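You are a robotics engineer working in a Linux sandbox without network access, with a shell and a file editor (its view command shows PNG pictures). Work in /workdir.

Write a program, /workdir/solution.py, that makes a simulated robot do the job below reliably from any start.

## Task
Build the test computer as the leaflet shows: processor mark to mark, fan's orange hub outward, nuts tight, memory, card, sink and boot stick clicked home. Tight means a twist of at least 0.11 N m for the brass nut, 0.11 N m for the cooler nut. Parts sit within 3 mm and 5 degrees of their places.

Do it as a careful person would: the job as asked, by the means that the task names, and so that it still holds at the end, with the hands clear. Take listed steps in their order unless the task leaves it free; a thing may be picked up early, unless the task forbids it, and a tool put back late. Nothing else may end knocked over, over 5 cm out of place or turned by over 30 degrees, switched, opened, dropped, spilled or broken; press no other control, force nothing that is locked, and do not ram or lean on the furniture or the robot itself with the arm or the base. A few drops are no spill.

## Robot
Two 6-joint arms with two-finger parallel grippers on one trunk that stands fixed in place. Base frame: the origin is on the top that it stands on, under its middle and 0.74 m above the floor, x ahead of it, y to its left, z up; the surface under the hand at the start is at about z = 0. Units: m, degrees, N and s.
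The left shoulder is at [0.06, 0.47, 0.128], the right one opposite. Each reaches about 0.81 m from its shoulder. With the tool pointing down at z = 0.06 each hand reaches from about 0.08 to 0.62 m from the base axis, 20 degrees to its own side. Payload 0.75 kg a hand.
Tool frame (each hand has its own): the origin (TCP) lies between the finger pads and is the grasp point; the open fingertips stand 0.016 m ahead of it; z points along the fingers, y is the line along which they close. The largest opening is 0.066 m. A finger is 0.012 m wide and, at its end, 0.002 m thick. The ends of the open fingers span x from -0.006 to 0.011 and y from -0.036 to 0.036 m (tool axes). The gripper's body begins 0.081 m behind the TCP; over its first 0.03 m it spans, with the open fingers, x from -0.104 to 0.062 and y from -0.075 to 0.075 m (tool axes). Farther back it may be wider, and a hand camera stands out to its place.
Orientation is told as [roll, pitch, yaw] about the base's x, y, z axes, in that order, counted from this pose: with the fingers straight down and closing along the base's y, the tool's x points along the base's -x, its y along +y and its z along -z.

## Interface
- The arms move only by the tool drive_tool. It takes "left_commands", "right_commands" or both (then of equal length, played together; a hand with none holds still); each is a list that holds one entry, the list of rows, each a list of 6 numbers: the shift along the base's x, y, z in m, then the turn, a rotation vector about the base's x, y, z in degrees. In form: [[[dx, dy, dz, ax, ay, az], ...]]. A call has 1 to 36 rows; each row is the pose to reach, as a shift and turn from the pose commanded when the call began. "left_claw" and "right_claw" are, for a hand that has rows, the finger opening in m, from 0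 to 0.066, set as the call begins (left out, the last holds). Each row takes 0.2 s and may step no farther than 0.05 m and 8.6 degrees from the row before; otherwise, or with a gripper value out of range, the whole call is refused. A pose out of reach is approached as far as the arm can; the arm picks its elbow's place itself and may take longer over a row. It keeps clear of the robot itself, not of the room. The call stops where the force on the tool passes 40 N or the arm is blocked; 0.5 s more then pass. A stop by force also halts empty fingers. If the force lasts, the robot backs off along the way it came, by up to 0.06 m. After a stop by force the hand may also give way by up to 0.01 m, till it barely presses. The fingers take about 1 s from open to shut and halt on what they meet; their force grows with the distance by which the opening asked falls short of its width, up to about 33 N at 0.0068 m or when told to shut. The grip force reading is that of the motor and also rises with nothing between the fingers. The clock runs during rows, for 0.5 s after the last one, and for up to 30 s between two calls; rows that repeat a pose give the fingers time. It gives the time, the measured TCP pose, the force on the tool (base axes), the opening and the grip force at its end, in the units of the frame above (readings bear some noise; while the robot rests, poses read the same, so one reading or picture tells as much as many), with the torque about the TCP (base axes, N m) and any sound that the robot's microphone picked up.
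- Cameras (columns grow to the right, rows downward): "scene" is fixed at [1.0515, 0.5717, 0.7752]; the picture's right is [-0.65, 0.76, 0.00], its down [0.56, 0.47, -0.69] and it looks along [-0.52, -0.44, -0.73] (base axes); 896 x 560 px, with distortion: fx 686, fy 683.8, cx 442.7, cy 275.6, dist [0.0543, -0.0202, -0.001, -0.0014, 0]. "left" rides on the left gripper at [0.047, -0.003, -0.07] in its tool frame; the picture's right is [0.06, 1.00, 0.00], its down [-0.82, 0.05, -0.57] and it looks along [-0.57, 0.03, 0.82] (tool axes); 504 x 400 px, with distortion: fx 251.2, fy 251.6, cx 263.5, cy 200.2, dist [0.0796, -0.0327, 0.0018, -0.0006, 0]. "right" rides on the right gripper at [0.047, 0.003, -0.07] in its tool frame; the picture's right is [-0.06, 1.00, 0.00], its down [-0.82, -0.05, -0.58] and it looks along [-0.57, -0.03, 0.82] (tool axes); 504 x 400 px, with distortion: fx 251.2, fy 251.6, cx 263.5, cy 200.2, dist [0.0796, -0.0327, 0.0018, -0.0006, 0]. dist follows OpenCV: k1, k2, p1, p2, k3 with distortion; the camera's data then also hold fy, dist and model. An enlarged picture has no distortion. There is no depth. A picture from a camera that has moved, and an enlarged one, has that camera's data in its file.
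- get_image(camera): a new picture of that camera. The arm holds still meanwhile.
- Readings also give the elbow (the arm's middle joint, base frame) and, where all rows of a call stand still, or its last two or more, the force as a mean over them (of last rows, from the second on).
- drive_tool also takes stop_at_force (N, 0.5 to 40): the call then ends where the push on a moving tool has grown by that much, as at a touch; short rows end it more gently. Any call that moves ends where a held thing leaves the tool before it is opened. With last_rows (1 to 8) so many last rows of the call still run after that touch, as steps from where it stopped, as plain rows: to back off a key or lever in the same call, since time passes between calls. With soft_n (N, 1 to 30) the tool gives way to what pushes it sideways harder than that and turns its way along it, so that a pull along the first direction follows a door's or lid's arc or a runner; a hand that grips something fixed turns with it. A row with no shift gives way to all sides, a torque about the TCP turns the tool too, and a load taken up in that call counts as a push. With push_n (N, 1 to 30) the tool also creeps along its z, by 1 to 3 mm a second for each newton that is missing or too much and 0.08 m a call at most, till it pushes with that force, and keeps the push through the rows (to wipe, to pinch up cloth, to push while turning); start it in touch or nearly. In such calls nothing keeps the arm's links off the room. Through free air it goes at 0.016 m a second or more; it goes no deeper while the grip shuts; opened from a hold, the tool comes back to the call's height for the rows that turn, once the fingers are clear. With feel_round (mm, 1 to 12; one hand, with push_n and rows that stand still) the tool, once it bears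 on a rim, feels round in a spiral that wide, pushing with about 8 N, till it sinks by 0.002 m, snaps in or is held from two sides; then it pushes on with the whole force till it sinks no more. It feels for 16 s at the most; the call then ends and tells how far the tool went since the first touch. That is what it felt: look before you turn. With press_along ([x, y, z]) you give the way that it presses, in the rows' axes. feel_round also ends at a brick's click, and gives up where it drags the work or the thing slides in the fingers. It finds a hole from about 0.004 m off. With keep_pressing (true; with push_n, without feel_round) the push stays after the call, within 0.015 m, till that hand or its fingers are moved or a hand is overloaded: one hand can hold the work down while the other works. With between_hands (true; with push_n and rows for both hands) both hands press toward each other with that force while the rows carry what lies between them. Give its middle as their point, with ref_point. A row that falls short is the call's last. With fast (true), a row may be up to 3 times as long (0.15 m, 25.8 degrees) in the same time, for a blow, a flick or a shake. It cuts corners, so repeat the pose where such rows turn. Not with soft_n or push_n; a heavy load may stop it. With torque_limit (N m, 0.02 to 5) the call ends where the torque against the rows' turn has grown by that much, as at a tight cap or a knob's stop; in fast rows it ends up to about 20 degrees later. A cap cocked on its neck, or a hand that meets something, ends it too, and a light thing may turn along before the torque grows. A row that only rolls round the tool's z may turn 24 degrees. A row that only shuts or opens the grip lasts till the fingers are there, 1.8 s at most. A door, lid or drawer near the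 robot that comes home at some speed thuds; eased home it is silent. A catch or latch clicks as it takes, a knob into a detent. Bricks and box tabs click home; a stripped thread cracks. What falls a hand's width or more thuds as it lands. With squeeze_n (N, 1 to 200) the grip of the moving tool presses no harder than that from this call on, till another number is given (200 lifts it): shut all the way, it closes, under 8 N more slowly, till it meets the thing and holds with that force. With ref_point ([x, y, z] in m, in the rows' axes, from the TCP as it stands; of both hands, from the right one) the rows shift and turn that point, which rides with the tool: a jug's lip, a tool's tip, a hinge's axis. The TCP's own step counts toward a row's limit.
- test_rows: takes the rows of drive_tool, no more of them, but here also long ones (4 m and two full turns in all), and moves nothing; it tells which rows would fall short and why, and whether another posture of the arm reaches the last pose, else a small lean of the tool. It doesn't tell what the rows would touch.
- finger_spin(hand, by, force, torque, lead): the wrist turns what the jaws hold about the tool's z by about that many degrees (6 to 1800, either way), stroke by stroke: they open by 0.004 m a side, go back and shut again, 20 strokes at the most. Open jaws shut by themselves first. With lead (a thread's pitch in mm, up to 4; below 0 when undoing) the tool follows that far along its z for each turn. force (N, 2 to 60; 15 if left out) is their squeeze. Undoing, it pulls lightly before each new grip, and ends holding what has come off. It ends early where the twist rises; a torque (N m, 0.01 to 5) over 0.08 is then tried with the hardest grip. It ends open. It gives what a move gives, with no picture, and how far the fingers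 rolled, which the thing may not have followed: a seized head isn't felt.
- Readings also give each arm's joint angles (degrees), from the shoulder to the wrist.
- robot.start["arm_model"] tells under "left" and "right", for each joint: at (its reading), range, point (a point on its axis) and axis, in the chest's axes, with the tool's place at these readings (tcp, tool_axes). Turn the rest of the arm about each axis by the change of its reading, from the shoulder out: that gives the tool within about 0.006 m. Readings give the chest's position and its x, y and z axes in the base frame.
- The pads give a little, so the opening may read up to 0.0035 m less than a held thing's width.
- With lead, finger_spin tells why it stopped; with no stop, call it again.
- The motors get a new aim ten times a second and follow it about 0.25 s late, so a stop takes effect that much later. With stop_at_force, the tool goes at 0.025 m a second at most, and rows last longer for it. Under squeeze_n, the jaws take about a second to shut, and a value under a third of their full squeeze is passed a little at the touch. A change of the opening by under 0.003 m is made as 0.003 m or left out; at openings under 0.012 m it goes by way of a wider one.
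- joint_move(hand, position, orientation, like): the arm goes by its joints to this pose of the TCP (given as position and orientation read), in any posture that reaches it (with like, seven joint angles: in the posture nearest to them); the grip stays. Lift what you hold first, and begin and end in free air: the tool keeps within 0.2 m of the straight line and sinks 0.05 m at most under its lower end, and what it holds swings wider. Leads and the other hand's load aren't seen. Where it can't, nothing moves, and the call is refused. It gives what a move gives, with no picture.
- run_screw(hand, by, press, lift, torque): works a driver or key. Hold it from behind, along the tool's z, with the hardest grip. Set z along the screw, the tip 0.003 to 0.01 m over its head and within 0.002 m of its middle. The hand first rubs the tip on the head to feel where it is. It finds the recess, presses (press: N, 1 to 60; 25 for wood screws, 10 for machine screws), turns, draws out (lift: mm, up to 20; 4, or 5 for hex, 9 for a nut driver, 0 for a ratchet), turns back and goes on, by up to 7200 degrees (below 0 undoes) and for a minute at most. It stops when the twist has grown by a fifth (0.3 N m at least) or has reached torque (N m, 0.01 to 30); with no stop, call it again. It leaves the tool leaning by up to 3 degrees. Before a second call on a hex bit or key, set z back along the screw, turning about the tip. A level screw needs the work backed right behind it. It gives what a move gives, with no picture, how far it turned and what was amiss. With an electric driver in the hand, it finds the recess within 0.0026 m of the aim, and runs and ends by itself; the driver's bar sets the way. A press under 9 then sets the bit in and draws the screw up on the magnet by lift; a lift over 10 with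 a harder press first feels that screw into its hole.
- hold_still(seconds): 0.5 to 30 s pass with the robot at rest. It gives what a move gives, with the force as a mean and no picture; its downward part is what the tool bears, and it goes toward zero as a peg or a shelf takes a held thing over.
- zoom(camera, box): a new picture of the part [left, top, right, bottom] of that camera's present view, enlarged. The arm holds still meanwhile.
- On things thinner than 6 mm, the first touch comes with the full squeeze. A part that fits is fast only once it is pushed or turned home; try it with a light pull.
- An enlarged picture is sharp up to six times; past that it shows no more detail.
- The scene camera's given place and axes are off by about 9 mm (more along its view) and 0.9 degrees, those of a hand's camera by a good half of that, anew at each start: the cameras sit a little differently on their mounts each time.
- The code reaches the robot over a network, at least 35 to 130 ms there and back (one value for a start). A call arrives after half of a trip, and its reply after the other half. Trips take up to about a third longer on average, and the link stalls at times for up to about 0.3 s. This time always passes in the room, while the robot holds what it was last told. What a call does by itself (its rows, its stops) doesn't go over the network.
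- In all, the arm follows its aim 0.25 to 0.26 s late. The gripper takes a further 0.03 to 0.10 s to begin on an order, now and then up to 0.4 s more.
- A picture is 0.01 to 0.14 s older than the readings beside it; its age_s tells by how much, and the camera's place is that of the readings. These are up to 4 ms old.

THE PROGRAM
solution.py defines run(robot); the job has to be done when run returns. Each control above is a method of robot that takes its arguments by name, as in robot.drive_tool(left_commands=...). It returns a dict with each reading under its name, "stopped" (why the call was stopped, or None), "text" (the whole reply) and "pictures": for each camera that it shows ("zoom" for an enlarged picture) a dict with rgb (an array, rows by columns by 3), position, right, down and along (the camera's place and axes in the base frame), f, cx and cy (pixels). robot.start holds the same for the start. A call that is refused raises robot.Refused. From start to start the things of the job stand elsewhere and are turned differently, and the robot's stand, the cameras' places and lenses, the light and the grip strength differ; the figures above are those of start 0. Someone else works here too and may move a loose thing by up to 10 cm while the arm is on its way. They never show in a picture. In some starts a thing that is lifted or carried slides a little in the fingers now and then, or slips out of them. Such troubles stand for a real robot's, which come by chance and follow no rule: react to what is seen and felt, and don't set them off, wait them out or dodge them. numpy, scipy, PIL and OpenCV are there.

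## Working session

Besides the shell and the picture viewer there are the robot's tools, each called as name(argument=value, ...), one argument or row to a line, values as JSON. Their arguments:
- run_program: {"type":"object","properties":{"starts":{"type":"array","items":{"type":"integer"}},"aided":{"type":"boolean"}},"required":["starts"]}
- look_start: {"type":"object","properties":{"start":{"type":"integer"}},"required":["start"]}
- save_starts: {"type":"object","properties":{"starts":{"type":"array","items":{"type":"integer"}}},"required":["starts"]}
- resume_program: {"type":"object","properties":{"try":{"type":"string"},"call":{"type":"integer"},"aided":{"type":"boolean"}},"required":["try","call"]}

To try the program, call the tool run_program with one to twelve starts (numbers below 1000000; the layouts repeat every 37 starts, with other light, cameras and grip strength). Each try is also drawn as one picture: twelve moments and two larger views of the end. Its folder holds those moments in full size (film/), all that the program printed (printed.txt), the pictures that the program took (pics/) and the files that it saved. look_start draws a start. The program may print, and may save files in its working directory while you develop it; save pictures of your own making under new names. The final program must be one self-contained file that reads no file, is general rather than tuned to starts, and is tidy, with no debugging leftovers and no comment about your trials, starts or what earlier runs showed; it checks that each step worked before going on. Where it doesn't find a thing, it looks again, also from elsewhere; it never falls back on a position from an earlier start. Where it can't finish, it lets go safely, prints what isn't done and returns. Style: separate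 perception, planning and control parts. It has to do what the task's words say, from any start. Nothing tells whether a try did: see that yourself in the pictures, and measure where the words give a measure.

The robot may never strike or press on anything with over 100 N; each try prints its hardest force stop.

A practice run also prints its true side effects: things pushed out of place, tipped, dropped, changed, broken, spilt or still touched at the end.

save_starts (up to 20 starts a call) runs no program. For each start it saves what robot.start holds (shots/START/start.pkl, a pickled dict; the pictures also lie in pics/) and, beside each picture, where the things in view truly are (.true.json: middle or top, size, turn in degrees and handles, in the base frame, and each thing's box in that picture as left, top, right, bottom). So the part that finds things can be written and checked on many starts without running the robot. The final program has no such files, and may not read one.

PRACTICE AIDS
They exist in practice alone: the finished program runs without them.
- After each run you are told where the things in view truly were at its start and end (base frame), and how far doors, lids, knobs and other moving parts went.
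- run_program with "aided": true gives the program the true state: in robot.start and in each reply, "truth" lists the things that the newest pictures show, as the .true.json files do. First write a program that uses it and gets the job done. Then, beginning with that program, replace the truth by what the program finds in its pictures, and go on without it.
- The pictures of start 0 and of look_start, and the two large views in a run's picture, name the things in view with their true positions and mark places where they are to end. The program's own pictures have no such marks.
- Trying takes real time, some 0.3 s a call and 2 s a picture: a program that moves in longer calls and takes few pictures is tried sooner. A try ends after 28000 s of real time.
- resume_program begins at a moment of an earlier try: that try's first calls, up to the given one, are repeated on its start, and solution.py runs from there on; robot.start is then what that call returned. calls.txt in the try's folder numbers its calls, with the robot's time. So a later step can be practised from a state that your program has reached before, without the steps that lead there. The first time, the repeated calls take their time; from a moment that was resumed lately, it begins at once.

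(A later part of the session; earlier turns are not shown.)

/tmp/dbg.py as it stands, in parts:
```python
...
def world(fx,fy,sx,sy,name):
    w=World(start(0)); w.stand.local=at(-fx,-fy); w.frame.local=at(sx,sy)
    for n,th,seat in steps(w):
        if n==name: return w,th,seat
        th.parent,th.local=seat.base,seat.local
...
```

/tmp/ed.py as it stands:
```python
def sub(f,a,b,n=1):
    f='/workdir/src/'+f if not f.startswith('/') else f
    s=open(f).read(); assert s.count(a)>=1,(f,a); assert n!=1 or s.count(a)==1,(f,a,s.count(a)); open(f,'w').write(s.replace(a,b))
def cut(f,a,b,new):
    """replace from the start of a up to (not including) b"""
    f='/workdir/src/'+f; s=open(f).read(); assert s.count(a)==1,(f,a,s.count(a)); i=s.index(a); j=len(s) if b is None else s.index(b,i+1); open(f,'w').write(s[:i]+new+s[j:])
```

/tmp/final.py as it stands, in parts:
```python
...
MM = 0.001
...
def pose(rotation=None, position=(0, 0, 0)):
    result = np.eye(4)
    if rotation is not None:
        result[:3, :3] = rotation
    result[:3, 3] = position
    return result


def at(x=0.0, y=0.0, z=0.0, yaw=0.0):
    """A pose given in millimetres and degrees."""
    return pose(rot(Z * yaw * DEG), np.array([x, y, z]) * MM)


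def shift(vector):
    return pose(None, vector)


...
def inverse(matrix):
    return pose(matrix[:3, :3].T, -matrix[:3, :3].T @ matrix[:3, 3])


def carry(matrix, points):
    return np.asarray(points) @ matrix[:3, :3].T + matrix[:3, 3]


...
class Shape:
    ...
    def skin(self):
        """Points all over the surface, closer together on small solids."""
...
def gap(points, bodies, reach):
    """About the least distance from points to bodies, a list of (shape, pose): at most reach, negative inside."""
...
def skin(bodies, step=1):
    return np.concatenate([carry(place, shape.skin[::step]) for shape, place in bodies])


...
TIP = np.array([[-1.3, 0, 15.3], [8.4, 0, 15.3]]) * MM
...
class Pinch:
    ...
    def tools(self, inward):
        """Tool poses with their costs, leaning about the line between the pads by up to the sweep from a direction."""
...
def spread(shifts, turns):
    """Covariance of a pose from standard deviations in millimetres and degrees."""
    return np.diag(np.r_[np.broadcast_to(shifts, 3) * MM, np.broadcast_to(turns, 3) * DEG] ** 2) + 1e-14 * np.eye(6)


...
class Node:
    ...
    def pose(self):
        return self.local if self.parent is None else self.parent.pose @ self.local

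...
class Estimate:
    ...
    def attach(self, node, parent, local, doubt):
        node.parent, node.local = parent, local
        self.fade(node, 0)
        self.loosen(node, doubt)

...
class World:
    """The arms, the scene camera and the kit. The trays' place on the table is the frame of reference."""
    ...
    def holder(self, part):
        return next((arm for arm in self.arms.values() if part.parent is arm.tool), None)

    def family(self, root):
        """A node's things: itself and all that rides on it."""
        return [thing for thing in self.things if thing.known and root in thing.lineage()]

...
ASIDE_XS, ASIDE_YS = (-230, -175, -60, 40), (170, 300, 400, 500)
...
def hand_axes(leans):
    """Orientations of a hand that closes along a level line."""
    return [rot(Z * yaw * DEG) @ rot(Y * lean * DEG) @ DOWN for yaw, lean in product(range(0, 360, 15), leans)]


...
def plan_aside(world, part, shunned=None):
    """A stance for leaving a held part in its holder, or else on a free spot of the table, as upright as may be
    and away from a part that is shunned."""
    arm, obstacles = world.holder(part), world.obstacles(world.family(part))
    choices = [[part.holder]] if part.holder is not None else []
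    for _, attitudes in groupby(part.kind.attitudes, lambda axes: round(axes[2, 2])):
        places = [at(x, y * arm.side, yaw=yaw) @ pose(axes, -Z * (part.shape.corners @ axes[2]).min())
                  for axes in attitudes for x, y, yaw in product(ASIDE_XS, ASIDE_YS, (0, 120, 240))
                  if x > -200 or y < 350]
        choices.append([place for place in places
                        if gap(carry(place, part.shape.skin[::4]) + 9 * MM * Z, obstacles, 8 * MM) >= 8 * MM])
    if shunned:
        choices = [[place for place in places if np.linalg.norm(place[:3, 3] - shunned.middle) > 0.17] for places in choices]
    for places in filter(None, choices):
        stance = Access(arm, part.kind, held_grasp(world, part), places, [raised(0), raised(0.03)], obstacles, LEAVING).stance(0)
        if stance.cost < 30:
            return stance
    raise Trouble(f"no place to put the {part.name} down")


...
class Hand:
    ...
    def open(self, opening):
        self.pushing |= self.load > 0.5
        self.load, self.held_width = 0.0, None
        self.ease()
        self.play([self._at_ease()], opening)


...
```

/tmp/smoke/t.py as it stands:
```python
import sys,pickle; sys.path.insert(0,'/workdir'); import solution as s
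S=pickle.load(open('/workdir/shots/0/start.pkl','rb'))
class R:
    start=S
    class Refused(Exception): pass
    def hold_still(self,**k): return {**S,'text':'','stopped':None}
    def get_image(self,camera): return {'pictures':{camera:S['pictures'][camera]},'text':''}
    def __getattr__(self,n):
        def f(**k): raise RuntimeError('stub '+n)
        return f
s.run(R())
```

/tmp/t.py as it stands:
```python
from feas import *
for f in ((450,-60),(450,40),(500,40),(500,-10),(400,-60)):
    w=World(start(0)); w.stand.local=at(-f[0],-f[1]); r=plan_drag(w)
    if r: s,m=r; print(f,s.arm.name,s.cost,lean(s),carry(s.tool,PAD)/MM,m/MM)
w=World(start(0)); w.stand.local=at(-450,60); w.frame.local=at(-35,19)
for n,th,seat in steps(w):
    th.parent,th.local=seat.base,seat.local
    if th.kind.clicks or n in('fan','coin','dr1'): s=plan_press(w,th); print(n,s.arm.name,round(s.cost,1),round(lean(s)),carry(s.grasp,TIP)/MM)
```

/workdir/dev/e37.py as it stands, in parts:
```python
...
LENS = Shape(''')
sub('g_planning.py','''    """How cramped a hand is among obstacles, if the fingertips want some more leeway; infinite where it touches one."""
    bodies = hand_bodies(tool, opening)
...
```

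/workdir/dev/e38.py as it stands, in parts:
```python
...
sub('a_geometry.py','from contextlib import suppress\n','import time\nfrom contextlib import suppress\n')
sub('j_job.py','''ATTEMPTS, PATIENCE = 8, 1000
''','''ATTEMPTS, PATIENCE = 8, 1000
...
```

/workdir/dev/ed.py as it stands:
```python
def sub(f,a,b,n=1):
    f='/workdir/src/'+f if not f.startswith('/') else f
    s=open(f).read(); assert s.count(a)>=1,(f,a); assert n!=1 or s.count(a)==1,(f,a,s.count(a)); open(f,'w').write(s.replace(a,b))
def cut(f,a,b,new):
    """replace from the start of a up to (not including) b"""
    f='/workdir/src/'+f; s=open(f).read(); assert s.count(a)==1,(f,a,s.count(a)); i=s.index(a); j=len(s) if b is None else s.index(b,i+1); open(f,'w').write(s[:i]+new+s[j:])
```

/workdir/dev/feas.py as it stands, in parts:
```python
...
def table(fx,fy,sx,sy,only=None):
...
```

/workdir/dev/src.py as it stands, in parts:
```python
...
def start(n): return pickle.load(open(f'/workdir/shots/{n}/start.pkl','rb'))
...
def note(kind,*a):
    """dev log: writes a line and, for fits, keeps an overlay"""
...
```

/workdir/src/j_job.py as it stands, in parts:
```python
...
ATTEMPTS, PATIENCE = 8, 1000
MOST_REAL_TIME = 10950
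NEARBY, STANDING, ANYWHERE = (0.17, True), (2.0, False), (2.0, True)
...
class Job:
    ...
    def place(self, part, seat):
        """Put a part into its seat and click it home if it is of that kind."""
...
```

View /workdir/runs/029_start1054/film.png

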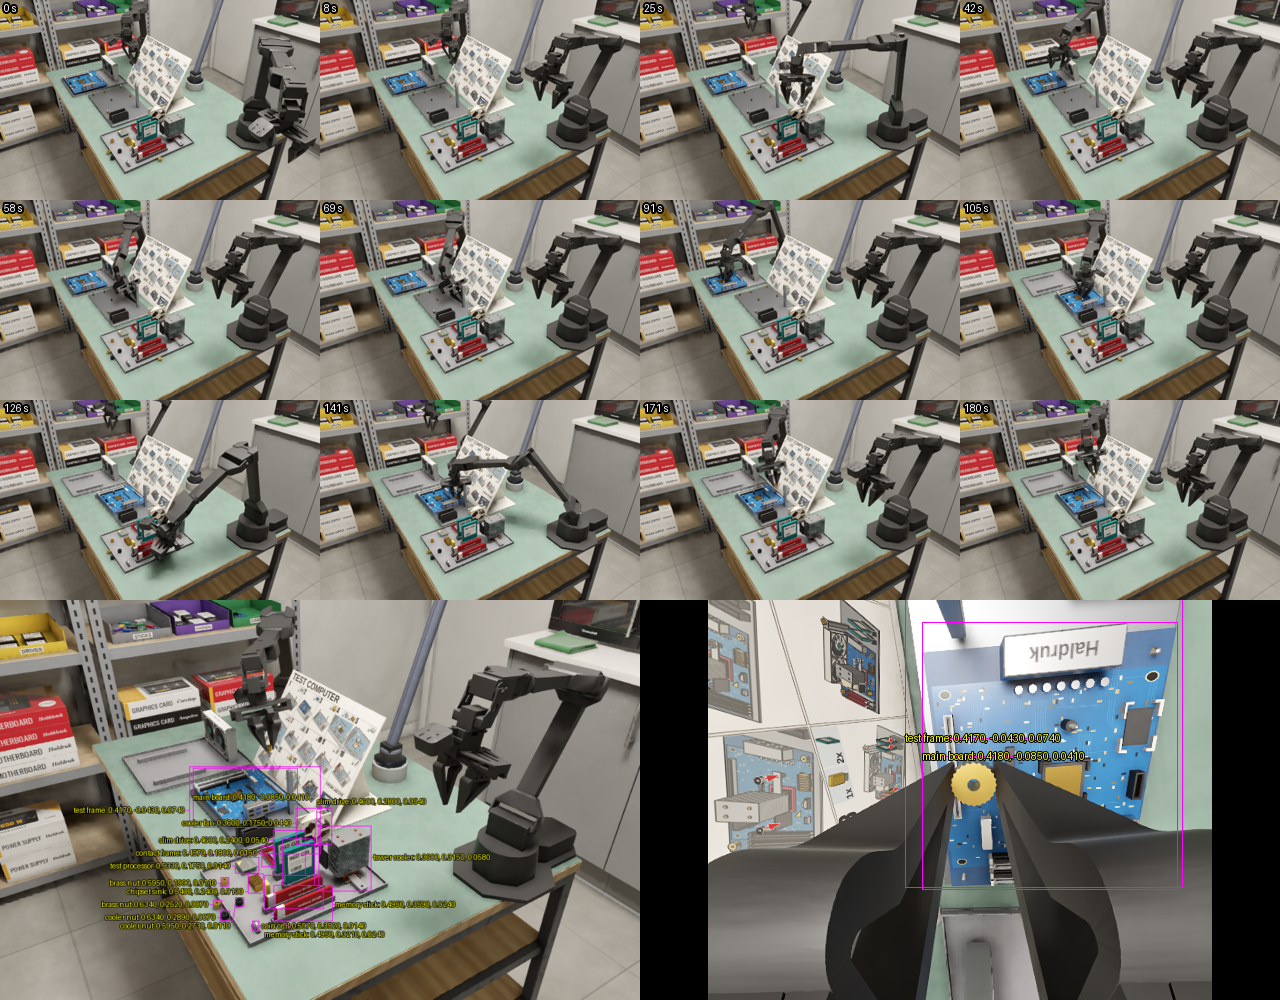

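```bash
cd /workdir; cat > dev/e39.py <<'E'
from ed import *
sub('j_job.py','MOST_REAL_TIME = 10950','MOST_REAL_TIME = 26000')
sub('g_planning.py','''    and away from a part that is shunned."""
    arm, obstacles = world.holder(part), world.obstacles(world.family(part))
''','''    and away from a part that is shunned. One that can't be stood up is let go just over the table."""
    def free(places):
        return [place for place in places if gap(carry(place, part.shape.skin[::4]) + 9 * MM * Z, obstacles, 8 * MM) >= 8 * MM]

    arm, obstacles = world.holder(part), world.obstacles(world.family(part))
    spots = [at(x, y * arm.side) for x, y in product(ASIDE_XS, ASIDE_YS) if x > -200 or y < 350]
''')
sub('g_planning.py','''        places = [at(x, y * arm.side, yaw=yaw) @ pose(axes, -Z * (part.shape.corners @ axes[2]).min())
                  for axes in attitudes for x, y, yaw in product(ASIDE_XS, ASIDE_YS, (0, 120, 240))
                  if x > -200 or y < 350]
        choices.append([place for place in places
                        if gap(carry(place, part.shape.skin[::4]) + 9 * MM * Z, obstacles, 8 * MM) >= 8 * MM])
''','''        choices.append(free(spot @ at(yaw=yaw) @ pose(axes, -Z * (part.shape.corners @ axes[2]).min())
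                            for axes, spot, yaw in product(attitudes, spots, (0, 120, 240))))
    ends = np.r_[TIP, carry(part.local, part.shape.skin)]
    choices.append(free(spot @ pose(axes, Z * (MM - (ends @ axes[2]).min())) @ part.local
                        for axes, spot in product(hand_axes([0])[::3], spots)))
''')
E
./py dev/e39.py && python3 dev/build.py /tmp/final.py && cat > /tmp/chk.py <<'E'
import sys,pickle,importlib.util,numpy as np
def load(n,p):
    s=importlib.util.spec_from_file_location(n,p); m=importlib.util.module_from_spec(s); sys.modules[n]=m; s.loader.exec_module(m); return m
S=pickle.load(open('/workdir/shots/0/start.pkl','rb'))
for n,p in (('old','/workdir/bak/solution_029.py'),('new','/tmp/final.py')):
    m=load(n,p); w=m.World(S)
    for name,part,side,deeper in (('nut',w.brass_nuts[0],'right',0),('nut deep',w.brass_nuts[0],'right',9),('sink',w.sink,'left',0),('fan',w.fan,'left',0)):
        arm=w.arms[side]; g=part.kind.grasps; i=int(np.argmin(g.costs-g.tools[:,2,2]*-1)); arm.opening=g.widths[i]-0.001
        before=part.local
        w.estimate.attach(part,arm.tool,m.inverse(m.shift(-m.Z*deeper*m.MM)@g.tools[i]),m.spread(1,1))
        try: s=m.plan_aside(w,part); r=(round(float(s.cost),2),np.round(s.place[:3,3]*1000,1).tolist())
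        except m.Trouble as t: r=t
        print(n,name,r,flush=True); w.estimate.attach(part,w.table,before,m.spread(1,1))
E
timeout 60 python3 /tmp/chk.py; python3 - <<'E'
import cv2,numpy as np
ims=[]
for s in range(1048,1060):
    im=cv2.imread(f'/workdir/runs/029_start{s}/film.png')[670:960,110:460]; im=cv2.resize(im,(480,398),interpolation=cv2.INTER_CUBIC); cv2.putText(im,str(s),(5,25),0,.9,(0,0,255),2); ims.append(im)
cv2.imwrite('/workdir/pics/t.png',np.vstack([np.hstack(ims[i:i+4]) for i in (0,4,8)]))
E
```

```text
unused local trace limit
unused local trace spacing
undefined set() | lines 3721 | longest 139
old nut (0.45, [-175.0, -500.0, 0.0])
old nut deep no place to put the brass nut down
old sink (0.44, [-175.0, 500.0, 0.0])
old fan (0.96, [-90.0, 235.0, 4.0])
new nut (0.45, [-175.0, -500.0, 0.0])
new nut deep (0.9, [-178.3, -500.0, 6.0])
new sink (0.44, [-175.0, 500.0, 0.0])
new fan (0.96, [-90.0, 235.0, 4.0])
```

View /workdir/pics/t.png

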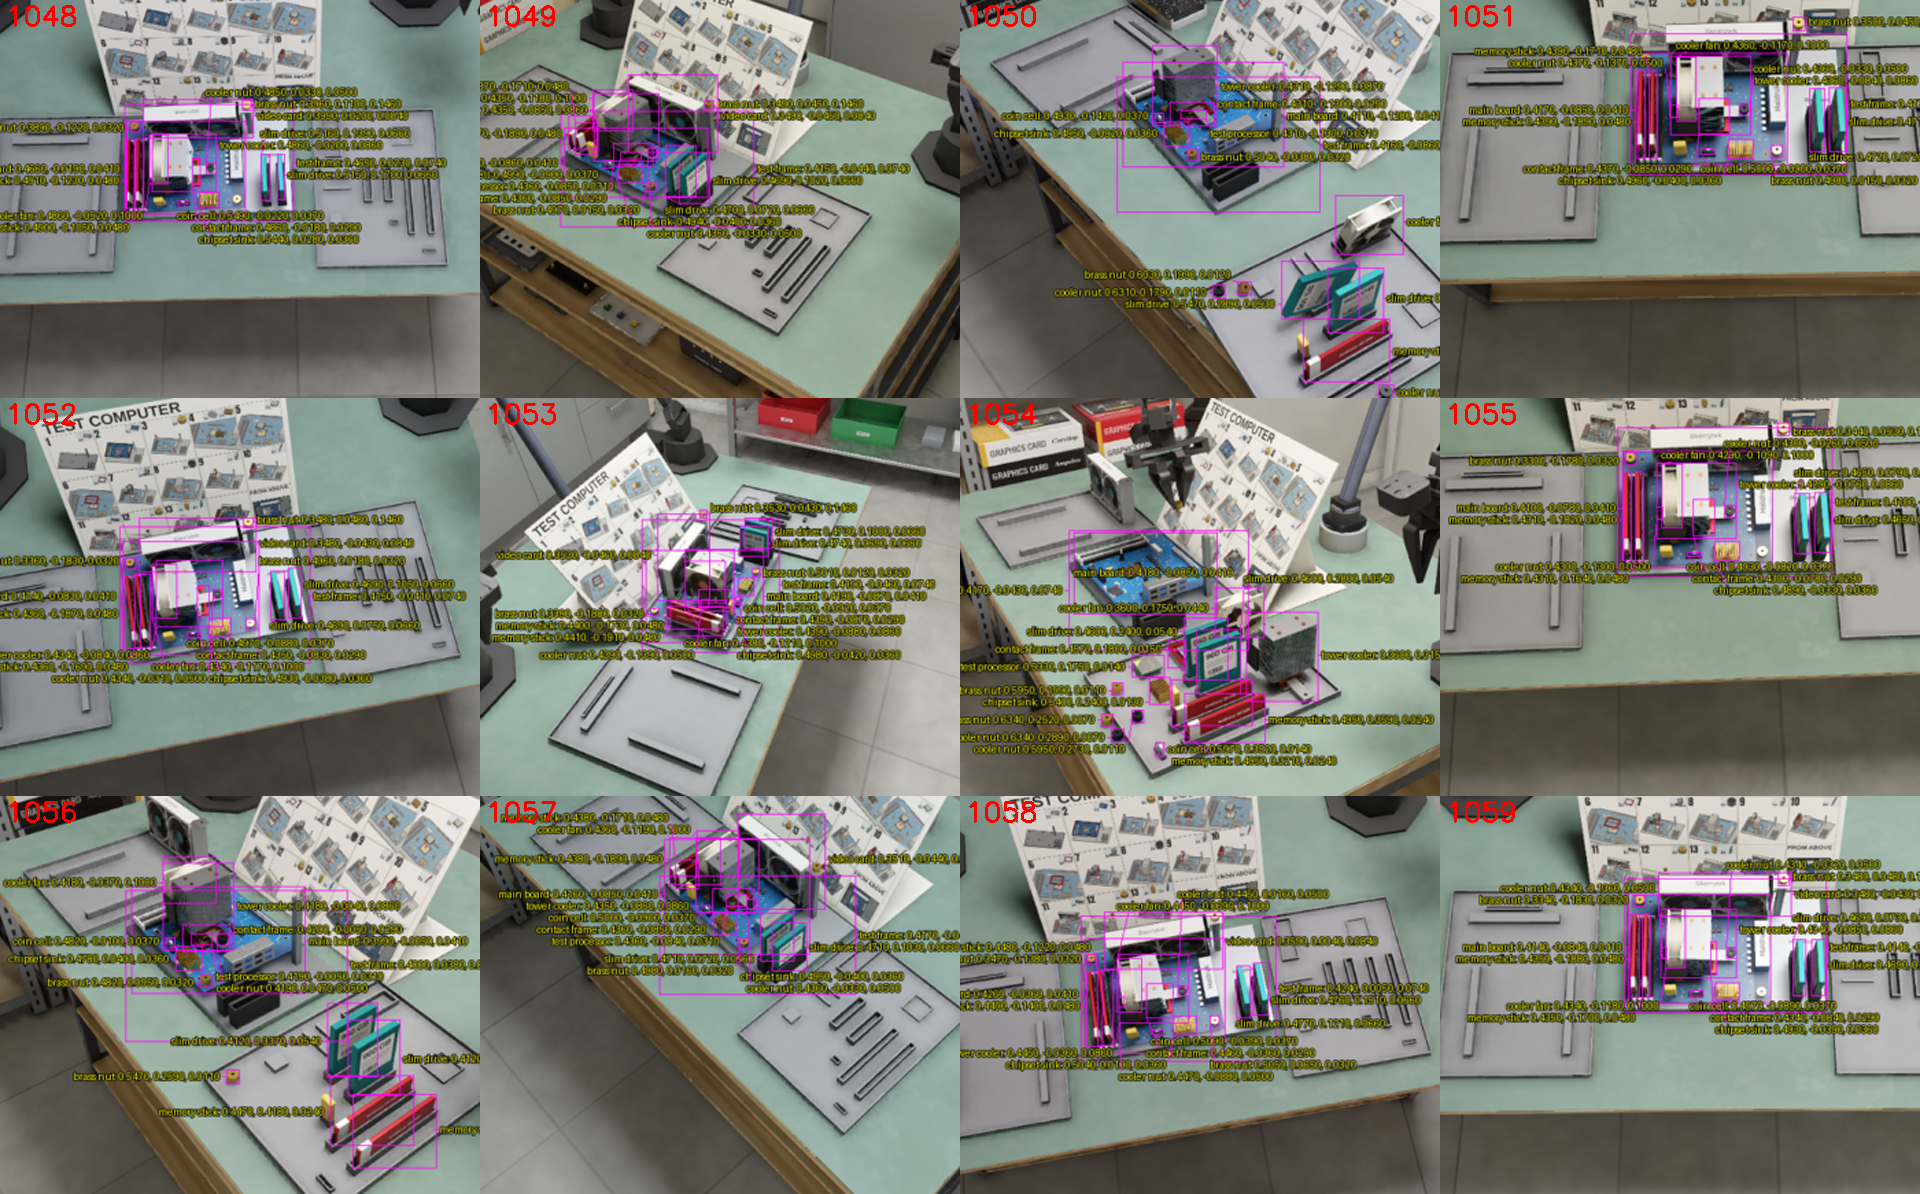

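```bash
cd /workdir; cp /tmp/final.py solution.py; cp solution.py bak/solution_030.py; diff bak/solution_029.py solution.py | grep -c '^[<>]'; grep -n "MOST_REAL_TIME =" solution.py; grep -c "note(\|DEBUG\|pickle\|truth" solution.py; cd /tmp/smoke && timeout 40 python3 t.py | tail -1 | cut -c1-60
```

```text
18
3419:MOST_REAL_TIME = 26000
0
Not done: main board, brass nut on the board, brass nut on t
```

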